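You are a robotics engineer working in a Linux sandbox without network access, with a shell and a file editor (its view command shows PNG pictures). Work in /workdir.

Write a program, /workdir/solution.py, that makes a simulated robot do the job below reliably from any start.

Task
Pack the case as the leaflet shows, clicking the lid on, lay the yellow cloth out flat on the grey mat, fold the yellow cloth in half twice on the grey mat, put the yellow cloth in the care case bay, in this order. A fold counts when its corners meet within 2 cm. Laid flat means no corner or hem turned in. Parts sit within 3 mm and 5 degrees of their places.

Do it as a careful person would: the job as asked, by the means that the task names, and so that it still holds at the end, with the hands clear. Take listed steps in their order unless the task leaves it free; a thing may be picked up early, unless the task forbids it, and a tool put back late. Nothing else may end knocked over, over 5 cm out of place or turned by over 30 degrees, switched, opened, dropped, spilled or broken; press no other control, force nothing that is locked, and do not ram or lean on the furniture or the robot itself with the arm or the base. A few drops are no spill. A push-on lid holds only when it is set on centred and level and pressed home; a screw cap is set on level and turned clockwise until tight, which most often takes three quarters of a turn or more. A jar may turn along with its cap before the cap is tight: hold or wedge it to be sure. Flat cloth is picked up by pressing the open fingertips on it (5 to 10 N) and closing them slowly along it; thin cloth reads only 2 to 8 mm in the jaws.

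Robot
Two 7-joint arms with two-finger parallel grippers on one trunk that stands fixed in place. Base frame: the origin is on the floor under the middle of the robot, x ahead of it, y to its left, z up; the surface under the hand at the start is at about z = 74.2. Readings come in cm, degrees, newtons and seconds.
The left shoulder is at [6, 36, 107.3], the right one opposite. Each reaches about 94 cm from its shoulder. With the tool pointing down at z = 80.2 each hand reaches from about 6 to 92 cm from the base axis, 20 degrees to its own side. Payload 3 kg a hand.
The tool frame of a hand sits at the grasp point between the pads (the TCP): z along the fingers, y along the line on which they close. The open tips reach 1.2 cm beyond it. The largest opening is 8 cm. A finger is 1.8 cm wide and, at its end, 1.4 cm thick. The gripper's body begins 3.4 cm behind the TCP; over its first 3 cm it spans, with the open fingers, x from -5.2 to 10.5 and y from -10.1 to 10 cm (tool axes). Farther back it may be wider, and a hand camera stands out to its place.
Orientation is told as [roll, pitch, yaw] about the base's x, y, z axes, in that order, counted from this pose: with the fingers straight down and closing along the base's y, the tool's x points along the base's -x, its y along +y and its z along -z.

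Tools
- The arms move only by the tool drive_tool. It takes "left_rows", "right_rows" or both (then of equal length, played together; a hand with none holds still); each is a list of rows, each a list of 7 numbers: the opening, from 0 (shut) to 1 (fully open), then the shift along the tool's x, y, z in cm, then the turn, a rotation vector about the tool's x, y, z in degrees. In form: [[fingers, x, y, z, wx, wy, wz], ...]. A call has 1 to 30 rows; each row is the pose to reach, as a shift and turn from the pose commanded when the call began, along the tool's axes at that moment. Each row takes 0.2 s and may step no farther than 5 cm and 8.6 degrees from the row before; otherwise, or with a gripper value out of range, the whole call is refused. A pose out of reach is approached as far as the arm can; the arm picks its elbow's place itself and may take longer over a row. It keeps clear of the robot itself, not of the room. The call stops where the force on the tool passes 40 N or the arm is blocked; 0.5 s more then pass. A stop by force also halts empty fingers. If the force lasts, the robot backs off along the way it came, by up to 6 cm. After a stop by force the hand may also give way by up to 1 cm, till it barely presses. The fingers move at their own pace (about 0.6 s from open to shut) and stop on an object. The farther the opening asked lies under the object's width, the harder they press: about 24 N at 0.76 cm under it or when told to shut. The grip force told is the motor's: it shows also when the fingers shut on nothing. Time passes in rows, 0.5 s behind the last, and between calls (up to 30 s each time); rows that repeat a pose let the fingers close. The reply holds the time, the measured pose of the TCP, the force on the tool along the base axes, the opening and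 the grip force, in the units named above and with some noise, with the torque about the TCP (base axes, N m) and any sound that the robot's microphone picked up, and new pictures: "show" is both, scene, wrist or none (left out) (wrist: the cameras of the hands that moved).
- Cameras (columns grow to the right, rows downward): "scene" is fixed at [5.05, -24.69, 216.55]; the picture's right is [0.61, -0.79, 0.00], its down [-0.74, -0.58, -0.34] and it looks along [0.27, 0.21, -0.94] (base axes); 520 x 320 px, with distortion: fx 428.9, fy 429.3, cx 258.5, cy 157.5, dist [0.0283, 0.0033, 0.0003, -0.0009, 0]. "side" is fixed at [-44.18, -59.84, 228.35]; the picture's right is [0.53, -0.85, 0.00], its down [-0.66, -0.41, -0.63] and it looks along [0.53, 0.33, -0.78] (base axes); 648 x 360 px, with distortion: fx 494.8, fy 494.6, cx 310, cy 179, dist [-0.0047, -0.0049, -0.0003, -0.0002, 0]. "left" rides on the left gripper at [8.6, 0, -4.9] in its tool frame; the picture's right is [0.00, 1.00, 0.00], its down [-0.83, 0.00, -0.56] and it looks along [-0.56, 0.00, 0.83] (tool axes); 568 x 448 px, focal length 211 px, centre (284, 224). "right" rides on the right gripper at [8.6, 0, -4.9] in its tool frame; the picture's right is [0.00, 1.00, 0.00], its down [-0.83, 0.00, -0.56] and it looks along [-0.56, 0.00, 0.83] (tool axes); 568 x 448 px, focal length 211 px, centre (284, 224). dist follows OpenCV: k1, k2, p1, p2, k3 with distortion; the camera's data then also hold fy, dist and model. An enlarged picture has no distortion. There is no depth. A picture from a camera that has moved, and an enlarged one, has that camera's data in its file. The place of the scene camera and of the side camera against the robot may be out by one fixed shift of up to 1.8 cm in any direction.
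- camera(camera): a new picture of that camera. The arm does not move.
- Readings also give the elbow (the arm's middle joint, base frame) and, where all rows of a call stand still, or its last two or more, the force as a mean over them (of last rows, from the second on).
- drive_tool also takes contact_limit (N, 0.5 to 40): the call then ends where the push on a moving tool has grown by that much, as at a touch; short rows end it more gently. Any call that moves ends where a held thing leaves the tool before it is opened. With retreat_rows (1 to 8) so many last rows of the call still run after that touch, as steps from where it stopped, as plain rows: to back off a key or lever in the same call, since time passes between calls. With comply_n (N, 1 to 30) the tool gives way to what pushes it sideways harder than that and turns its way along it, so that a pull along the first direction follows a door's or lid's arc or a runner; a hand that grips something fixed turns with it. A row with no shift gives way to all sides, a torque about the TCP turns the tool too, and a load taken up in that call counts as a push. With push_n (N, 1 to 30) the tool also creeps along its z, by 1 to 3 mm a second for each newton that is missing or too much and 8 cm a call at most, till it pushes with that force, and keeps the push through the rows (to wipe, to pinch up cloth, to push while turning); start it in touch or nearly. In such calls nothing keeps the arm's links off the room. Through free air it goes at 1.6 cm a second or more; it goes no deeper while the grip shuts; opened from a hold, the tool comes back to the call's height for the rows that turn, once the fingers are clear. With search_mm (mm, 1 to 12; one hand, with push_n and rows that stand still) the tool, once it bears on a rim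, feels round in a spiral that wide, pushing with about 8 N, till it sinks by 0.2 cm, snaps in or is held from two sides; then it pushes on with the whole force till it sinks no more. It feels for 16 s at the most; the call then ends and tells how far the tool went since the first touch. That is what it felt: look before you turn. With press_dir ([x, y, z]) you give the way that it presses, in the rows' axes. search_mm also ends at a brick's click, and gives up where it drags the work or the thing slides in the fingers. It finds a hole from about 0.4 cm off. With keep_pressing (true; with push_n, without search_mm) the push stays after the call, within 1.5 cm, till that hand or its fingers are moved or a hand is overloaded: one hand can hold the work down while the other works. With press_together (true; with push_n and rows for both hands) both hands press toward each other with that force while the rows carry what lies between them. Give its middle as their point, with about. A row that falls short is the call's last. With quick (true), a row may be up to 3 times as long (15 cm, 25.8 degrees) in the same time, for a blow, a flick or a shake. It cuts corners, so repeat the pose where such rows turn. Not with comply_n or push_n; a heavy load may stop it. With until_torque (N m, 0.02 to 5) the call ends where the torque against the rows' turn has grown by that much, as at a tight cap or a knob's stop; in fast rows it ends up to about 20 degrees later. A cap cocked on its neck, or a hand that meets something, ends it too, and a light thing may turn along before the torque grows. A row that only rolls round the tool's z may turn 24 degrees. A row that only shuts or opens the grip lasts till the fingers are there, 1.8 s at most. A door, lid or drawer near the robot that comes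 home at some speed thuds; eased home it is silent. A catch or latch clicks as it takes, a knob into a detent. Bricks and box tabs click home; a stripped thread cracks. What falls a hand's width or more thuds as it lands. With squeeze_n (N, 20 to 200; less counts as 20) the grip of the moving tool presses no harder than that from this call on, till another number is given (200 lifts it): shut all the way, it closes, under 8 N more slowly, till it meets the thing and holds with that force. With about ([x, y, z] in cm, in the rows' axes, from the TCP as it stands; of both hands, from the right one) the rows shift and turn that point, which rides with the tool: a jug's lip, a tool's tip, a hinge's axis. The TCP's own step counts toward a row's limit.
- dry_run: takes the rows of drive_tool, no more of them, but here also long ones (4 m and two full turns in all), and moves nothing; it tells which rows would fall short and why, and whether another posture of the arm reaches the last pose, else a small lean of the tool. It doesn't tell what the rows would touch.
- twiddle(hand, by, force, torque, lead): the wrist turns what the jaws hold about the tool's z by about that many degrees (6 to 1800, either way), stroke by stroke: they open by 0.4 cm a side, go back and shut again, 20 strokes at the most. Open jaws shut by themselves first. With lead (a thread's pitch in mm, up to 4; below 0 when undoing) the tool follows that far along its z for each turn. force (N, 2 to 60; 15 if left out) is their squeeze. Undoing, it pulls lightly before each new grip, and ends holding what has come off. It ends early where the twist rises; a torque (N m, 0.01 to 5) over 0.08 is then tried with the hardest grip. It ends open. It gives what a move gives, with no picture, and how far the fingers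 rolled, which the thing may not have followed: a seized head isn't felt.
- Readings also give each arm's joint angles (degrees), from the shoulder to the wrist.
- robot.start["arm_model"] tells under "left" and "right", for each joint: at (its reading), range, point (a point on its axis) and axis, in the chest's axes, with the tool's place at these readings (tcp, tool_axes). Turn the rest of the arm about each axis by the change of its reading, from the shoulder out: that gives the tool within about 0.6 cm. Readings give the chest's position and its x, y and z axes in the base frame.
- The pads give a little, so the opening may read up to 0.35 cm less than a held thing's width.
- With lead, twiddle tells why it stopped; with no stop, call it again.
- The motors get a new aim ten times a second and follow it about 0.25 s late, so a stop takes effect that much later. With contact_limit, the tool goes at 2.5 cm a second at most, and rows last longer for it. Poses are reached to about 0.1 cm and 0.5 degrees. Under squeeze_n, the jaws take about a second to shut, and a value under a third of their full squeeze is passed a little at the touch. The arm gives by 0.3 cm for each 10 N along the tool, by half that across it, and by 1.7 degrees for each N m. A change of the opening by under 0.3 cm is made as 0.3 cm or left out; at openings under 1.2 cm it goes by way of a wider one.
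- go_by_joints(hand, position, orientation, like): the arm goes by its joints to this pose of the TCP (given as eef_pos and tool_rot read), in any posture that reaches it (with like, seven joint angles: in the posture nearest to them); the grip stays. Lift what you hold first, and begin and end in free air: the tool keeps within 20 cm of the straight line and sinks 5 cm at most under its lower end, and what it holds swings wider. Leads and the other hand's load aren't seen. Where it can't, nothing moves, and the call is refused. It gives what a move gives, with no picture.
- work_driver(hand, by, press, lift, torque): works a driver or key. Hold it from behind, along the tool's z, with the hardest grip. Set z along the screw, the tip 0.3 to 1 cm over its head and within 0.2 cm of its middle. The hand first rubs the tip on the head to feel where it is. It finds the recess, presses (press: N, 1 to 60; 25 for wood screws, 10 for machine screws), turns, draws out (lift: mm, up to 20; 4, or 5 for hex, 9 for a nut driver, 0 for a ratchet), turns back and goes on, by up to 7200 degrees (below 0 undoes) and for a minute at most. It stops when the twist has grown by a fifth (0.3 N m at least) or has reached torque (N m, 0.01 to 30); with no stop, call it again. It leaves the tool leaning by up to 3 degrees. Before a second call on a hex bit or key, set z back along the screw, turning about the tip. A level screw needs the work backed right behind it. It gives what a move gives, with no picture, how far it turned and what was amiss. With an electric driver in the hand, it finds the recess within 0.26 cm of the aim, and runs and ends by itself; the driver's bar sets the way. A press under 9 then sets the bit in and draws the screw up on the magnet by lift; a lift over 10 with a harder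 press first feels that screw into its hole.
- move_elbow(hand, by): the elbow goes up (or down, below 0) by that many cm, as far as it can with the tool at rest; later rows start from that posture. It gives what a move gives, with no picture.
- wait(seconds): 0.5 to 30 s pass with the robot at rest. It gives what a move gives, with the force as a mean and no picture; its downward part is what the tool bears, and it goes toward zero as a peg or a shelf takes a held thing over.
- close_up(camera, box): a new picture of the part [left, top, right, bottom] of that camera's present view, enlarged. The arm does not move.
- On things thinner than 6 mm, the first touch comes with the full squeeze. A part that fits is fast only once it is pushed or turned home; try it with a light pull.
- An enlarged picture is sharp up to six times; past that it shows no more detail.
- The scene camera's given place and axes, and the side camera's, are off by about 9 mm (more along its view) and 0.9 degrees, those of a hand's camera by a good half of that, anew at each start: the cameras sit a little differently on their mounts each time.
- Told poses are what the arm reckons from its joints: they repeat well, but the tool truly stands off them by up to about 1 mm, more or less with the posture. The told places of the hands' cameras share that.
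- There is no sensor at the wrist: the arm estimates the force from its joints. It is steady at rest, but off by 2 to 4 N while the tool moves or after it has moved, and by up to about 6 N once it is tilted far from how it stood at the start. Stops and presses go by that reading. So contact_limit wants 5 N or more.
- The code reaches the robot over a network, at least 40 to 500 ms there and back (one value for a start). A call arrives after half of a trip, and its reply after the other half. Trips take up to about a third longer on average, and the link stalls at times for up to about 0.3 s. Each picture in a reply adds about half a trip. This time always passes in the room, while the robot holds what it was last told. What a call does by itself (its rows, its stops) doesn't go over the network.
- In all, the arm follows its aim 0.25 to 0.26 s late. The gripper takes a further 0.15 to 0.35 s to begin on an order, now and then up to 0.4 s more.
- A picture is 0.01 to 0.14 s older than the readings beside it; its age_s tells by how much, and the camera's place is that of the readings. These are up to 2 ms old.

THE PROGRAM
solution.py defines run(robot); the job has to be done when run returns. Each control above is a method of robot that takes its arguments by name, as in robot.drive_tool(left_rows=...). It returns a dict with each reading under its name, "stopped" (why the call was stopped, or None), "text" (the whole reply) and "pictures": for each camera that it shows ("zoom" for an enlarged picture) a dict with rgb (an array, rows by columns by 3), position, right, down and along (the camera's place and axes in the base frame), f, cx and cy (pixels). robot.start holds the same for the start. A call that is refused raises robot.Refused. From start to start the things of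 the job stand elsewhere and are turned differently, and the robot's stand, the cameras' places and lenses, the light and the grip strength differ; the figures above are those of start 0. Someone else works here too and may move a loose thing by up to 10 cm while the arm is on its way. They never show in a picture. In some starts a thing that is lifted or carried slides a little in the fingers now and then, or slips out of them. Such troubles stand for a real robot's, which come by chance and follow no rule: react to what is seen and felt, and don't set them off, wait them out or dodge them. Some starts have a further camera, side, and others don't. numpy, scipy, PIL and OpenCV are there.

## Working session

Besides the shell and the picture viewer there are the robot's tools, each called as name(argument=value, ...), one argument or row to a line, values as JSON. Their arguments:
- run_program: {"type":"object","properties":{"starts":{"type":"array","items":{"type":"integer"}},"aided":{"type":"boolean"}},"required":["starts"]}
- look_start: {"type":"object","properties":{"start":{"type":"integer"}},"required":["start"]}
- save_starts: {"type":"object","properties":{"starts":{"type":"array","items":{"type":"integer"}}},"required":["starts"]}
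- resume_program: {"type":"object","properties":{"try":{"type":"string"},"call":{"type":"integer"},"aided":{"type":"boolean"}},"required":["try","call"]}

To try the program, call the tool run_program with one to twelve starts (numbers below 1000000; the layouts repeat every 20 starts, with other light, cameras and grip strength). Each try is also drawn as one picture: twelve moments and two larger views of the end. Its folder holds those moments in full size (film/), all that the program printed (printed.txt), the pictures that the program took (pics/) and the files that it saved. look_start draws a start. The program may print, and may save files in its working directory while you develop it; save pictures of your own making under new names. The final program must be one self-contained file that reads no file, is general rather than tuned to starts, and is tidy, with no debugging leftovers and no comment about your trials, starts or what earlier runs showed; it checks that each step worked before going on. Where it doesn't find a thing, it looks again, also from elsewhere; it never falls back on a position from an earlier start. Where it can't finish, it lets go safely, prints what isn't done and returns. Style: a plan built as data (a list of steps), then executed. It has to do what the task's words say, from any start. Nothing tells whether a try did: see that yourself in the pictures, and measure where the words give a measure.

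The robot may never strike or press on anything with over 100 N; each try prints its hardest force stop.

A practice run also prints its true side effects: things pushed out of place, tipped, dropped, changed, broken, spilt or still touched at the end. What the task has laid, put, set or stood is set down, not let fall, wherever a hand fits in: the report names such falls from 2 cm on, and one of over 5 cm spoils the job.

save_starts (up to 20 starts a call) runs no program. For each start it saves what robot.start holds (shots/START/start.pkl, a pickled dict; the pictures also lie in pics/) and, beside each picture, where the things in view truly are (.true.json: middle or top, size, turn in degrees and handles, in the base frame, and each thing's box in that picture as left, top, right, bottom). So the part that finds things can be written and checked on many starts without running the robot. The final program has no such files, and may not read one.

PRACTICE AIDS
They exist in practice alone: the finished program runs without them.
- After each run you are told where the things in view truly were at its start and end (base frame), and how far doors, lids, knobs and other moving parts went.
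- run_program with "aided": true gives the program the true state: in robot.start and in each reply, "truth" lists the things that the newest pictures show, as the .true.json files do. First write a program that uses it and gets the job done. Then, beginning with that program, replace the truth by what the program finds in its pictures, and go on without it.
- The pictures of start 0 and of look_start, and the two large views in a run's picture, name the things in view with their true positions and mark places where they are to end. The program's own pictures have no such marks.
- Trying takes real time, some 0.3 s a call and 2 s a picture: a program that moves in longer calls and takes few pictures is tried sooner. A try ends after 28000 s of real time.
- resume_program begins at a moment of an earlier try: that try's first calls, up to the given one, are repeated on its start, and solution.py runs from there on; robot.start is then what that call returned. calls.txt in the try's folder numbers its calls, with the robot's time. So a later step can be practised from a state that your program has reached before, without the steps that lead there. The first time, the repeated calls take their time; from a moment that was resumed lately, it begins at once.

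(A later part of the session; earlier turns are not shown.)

```bash
cd /workdir && diff dev/final_A.py dev/final_B.py; ls runs/113_start302 runs/113_start309; cat dev/ears.py | head -60
```

```text
1311a1312
>                 print(f"The {part.name} slid in the fingers.")
1316a1318
>         print(f"The {part.name} slipped out of the fingers.")
1675a1678
>                     print("The cloth slipped out of the fingers.")
1713a1717
> ROUNDS = 12           # how often in a row the cloth is taken up before the robot gives up
1744c1748
<         self.rounds_left = 13
---
>         self.rounds_left = ROUNDS
2064a2069
>                 self.rounds_left = ROUNDS
2084c2089
< COVER = {"left": 0.05, "right": -0.35}  # how far these stand within the strip's edges; the folded edge spreads when pressed
---
> COVER = {"left": 0.05, "right": -0.42}  # how far these stand within the strip's edges; the folded edge spreads when pressed
2091a2097
>         self.fresh_starts = 3  # how often a packet that only just passes may still be done over
2100a2107,2112
>     def insist(self, neat, complaint):
>         """The outline cannot show how the inner layers lie, so a packet that is not neat is done over."""
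>         if not neat and self.fresh_starts:
>             self.fresh_starts -= 1
>             raise Trouble(complaint)
> 
2178c2190
<         for enough in (0.58, 0.95):
---
>         for enough, thinnest in ((0.58, 0.175), (0.9, 0.13)):
2187c2199
<             if draper.pinch(touches, least={"left": 0.26}):
---
>             if draper.pinch(touches, least={"left": 0.26, "right": thinnest}):
2206c2218,2219
<         self.measure([CLOTH_SIDE / 2] * 2, 1.0, 1.2, 0.945)
---
>         _, short = self.measure([CLOTH_SIDE / 2] * 2, 1.0, 1.2, 0.945).apex(np.array([1, -1]))
>         self.insist(short < 0.65, "the cloth has puckered where the folds cross")
2255c2268,2270
<         ahead, left = self.bench.case.local(self.measure([CLOTH_SIDE / 2] * 2, 1.4, 1.6, 0.91).points).T
---
>         packet = self.measure([CLOTH_SIDE / 2] * 2, 1.4, 1.6, 0.91)
>         self.insist(packet.size().max() < CLOTH_SIDE / 2 + 1.2, "the layers of the cloth have shifted")
>         ahead, left = self.bench.case.local(packet.points).T
2262c2277
< SETBACKS_ALLOWED = 6
---
> SETBACKS_ALLOWED = 9
runs/113_start302:
calls.txt
film
film.png
pics
printed.txt
solution.py

runs/113_start309:
calls.txt
film
film.png
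pics
printed.txt
solution.py
import sys,glob,json,cv2,numpy as np
exec(open('/workdir/dev/final_A.py').read())
run=sys.argv[1]; rows=[]
for d in sorted(glob.glob('/workdir/runs/%s_start*'%run)):
    S=[]
    for f in sorted(glob.glob(d+'/pics/*_zoom.png'),key=lambda f:int(f.split('/')[-1].split('_')[0])):
        j=json.load(open(f[:-3]+'json')); S.append((int(f.split('/')[-1].split('_')[0]),f,j))
    def load(s):
        j=dict(s[2]); j['rgb']=cv2.imread(s[1])[:,:,::-1]; return Picture(j)
    for i in range(len(S)-1,0,-1):
        if S[i][2]['position'][2]>114:
            p=load(S[i])
            try: o=Outline(p,p.position[:2],74.4,30)
            except Trouble: continue
            if o.area>800: break
    row=[]; txt=[]
    for s,(hand,way) in zip(S[i+1:i+5],(("right", -1), ("right", 1), ("left", 1), ("left", -1))):
        signs=np.array([way,SIDE[hand]]); guess,top=o.apex(signs); q=load(s)
        apex,short=Outline(q,guess,74.35,11).apex(signs,Frame(guess,o.box().yaw))
        g=Grid(apex-2*signs,4,150/8); im=np.ascontiguousarray(np.clip(np.nan_to_num(g.view(q,74.35)),0,255).astype(np.uint8)[::-1,::-1])
        im2=np.clip(np.nan_to_num(Grid(guess-2*signs,4,150/8).view(p,74.35)),0,255).astype(np.uint8)[::-1,::-1]
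        cv2.putText(im,'%s t%.2f s%.2f'%(d[-3:],top,short),(3,14),0,.42,(0,0,255),1); row+= [im,im2]; txt.append('%.2f/%.2f'%(top,short))
    print(d[-3:],txt); rows.append(np.hstack(row))
cv2.imwrite('/workdir/v/ears%s.png'%run,np.vstack(rows)[:,:,::-1])
```

```bash
cd /workdir && python3 - <<'E'
import numpy as np, itertools
C={300:[[52.0,-29.5,74.7],[51.3,-29.8,74.9],[51.6,-30.1,74.7],[51.2,-29.6,74.7]],
302:[[51.2,-34.5,75.2],[51.2,-34.6,75.1],[51.2,-34.6,74.8],[49.3,-36.6,74.7]],
304:[[50.9,-40.1,74.7],[50.6,-39.7,74.7],[51.0,-39.8,74.7],[50.9,-40.0,74.9]],
307:[[51.5,-34.6,74.7],[51.1,-34.5,74.8],[51.3,-34.8,74.7],[51.0,-34.5,74.7]],
309:[[51.1,-34.6,75.0],[49.1,-36.5,75.0],[51.1,-34.9,74.7],[51.0,-34.7,74.7]],
313:[[51.3,-34.6,75.1],[49.2,-36.4,75.0],[51.2,-35.2,74.7],[51.1,-34.5,74.7]],
314:[[60.5,-29.3,75.1],[60.7,-29.0,74.9],[60.7,-29.0,74.7],[60.3,-29.0,74.7]],
316:[[61.7,-29.9,74.9],[61.1,-30.2,75.0],[61.4,-30.3,74.7],[61.3,-29.9,74.7]],
301:[[55.7,-33.7,75.2],[53.8,-36.6,75.0],[56.1,-34.4,74.7],[55.6,-34.0,74.7]],
318:[[65.5,-28.9,75.2],[65.5,-28.7,75.1],[65.5,-28.9,75.0],[65.1,-29.2,74.7]],
317:[[61.0,-44.1,74.9],[61.1,-44.4,74.9],[60.7,-44.4,74.8],[60.7,-44.3,74.7]],
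308:[[46.1,-38.8,74.7],[45.9,-37.8,74.7],[46.0,-38.0,74.8],[43.8,-40.3,75.1]]}
for k,c in C.items():
    c=np.array(c); print(k, round(max(np.linalg.norm(a-b) for a,b in itertools.combinations(c,2)),1))
E
timeout 120 python3 dev/stages.py 113; ls v/st113*; cmp solution.py runs/113_start302/solution.py && echo "solution.py is the version that ran"
```

```text
300 0.8
302 2.9
304 0.5
307 0.5
309 2.8
313 2.8
314 0.5
316 0.7
301 3.5
318 0.8
317 0.5
308 3.3
v/st113_0.png
v/st113_1.png
v/st113_2.png
solution.py is the version that ran
```

View /workdir/v/st113_0.png

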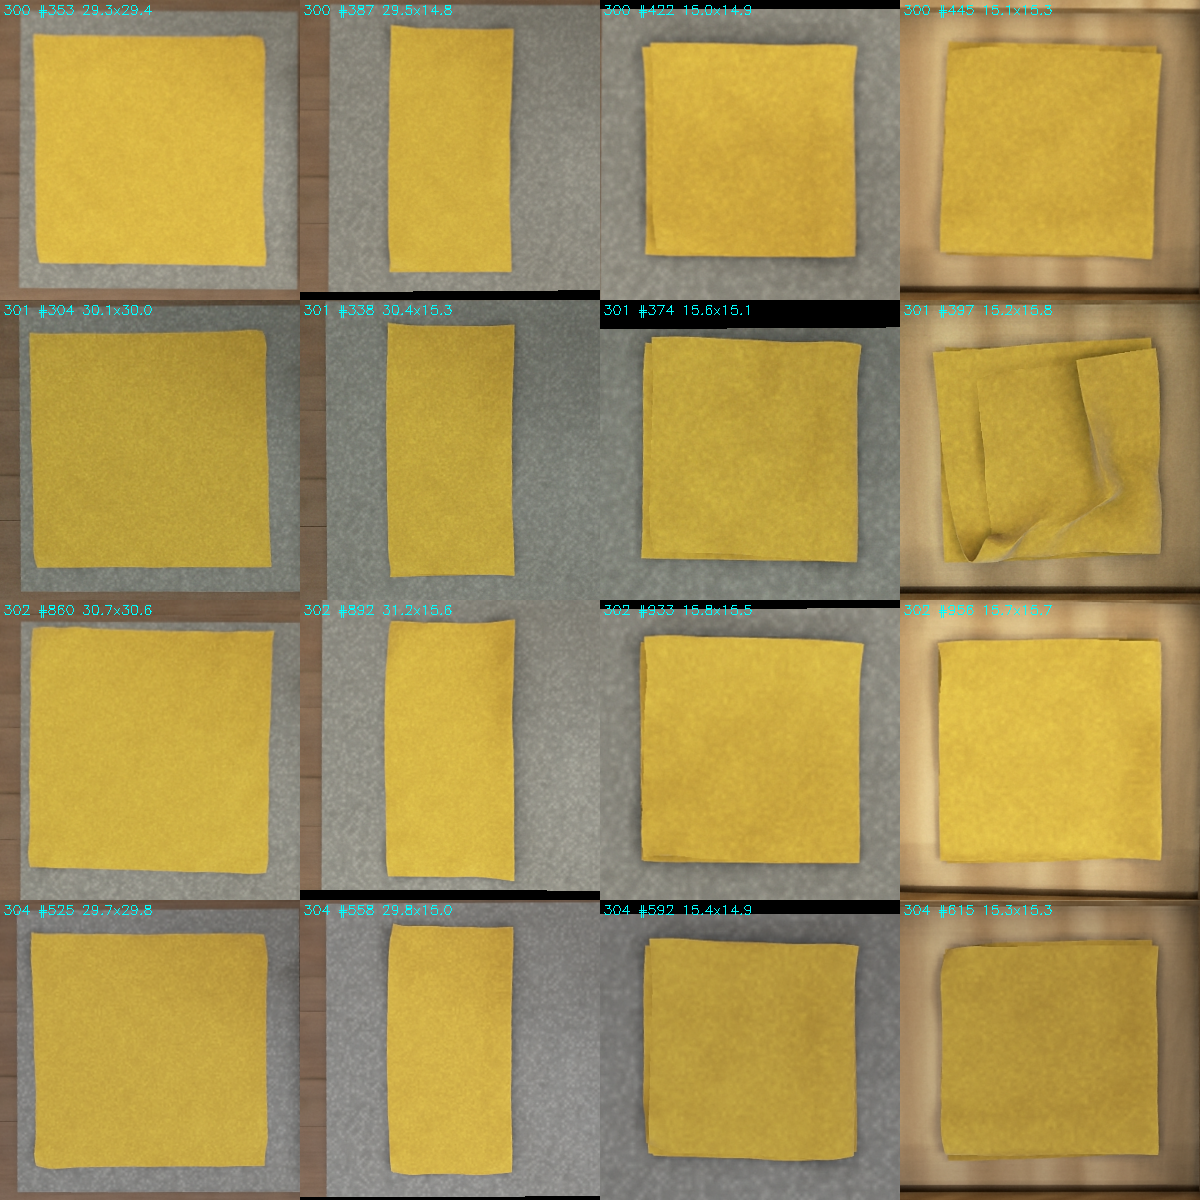

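View /workdir/v/st113_1.png

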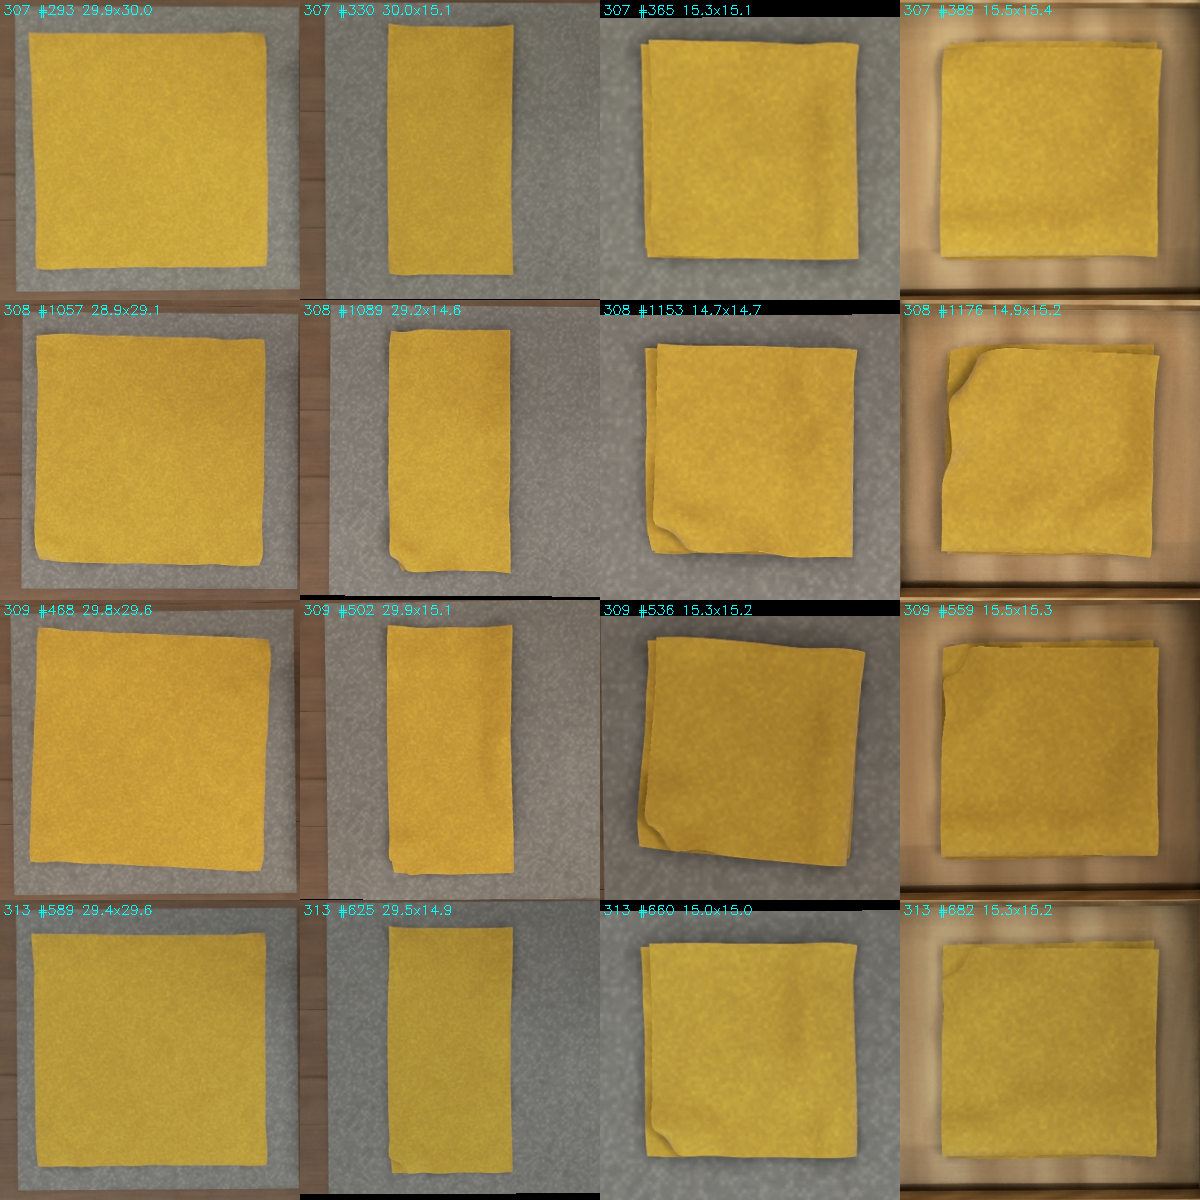

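View /workdir/v/st113_2.png

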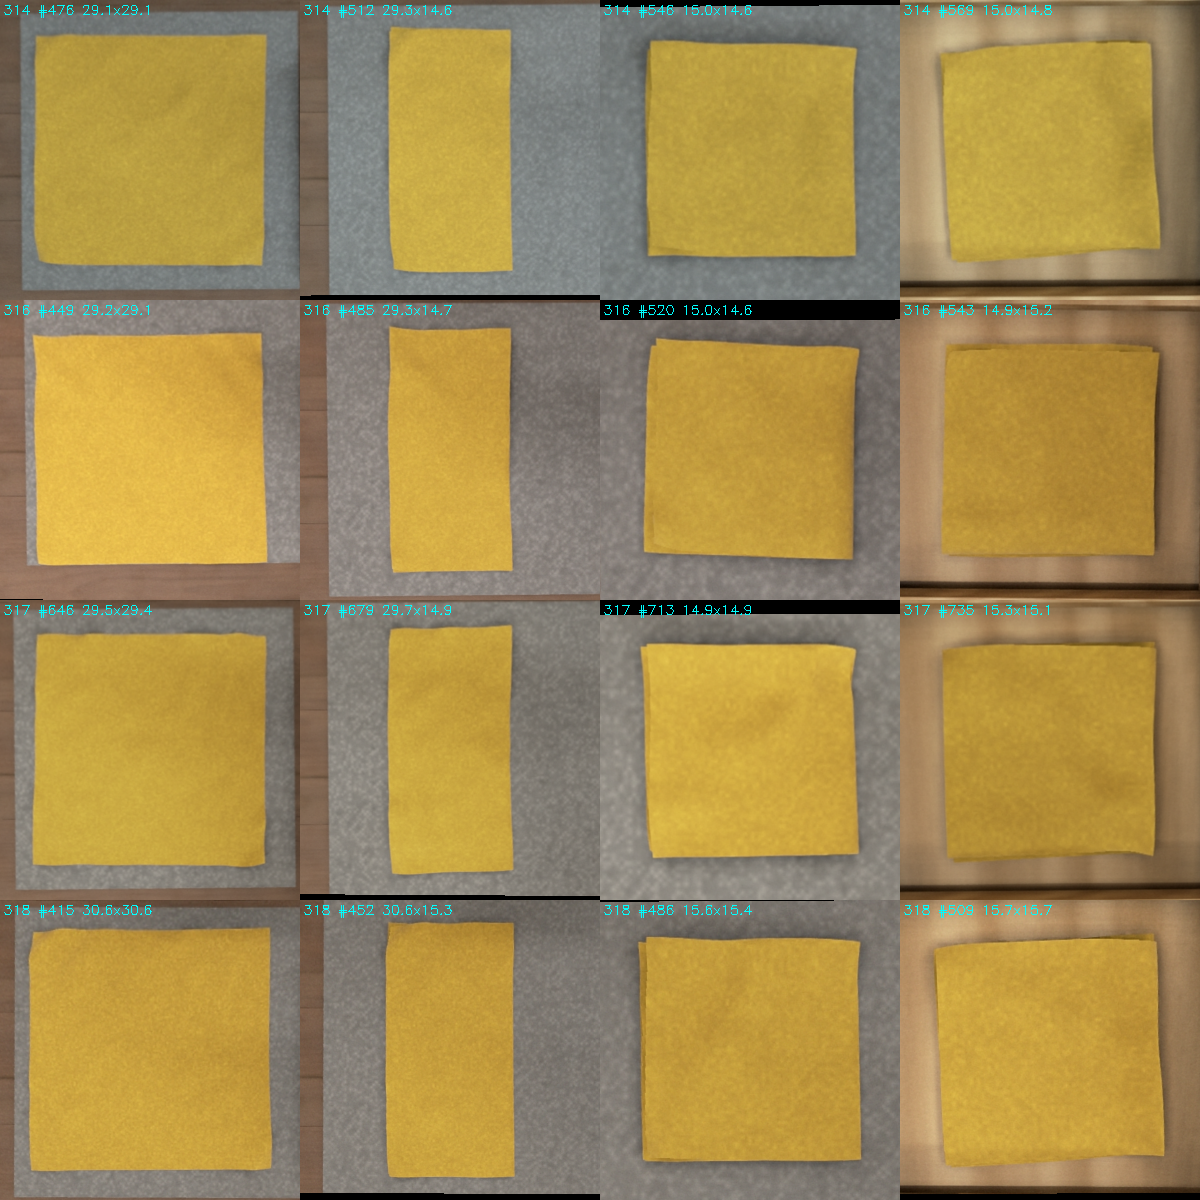

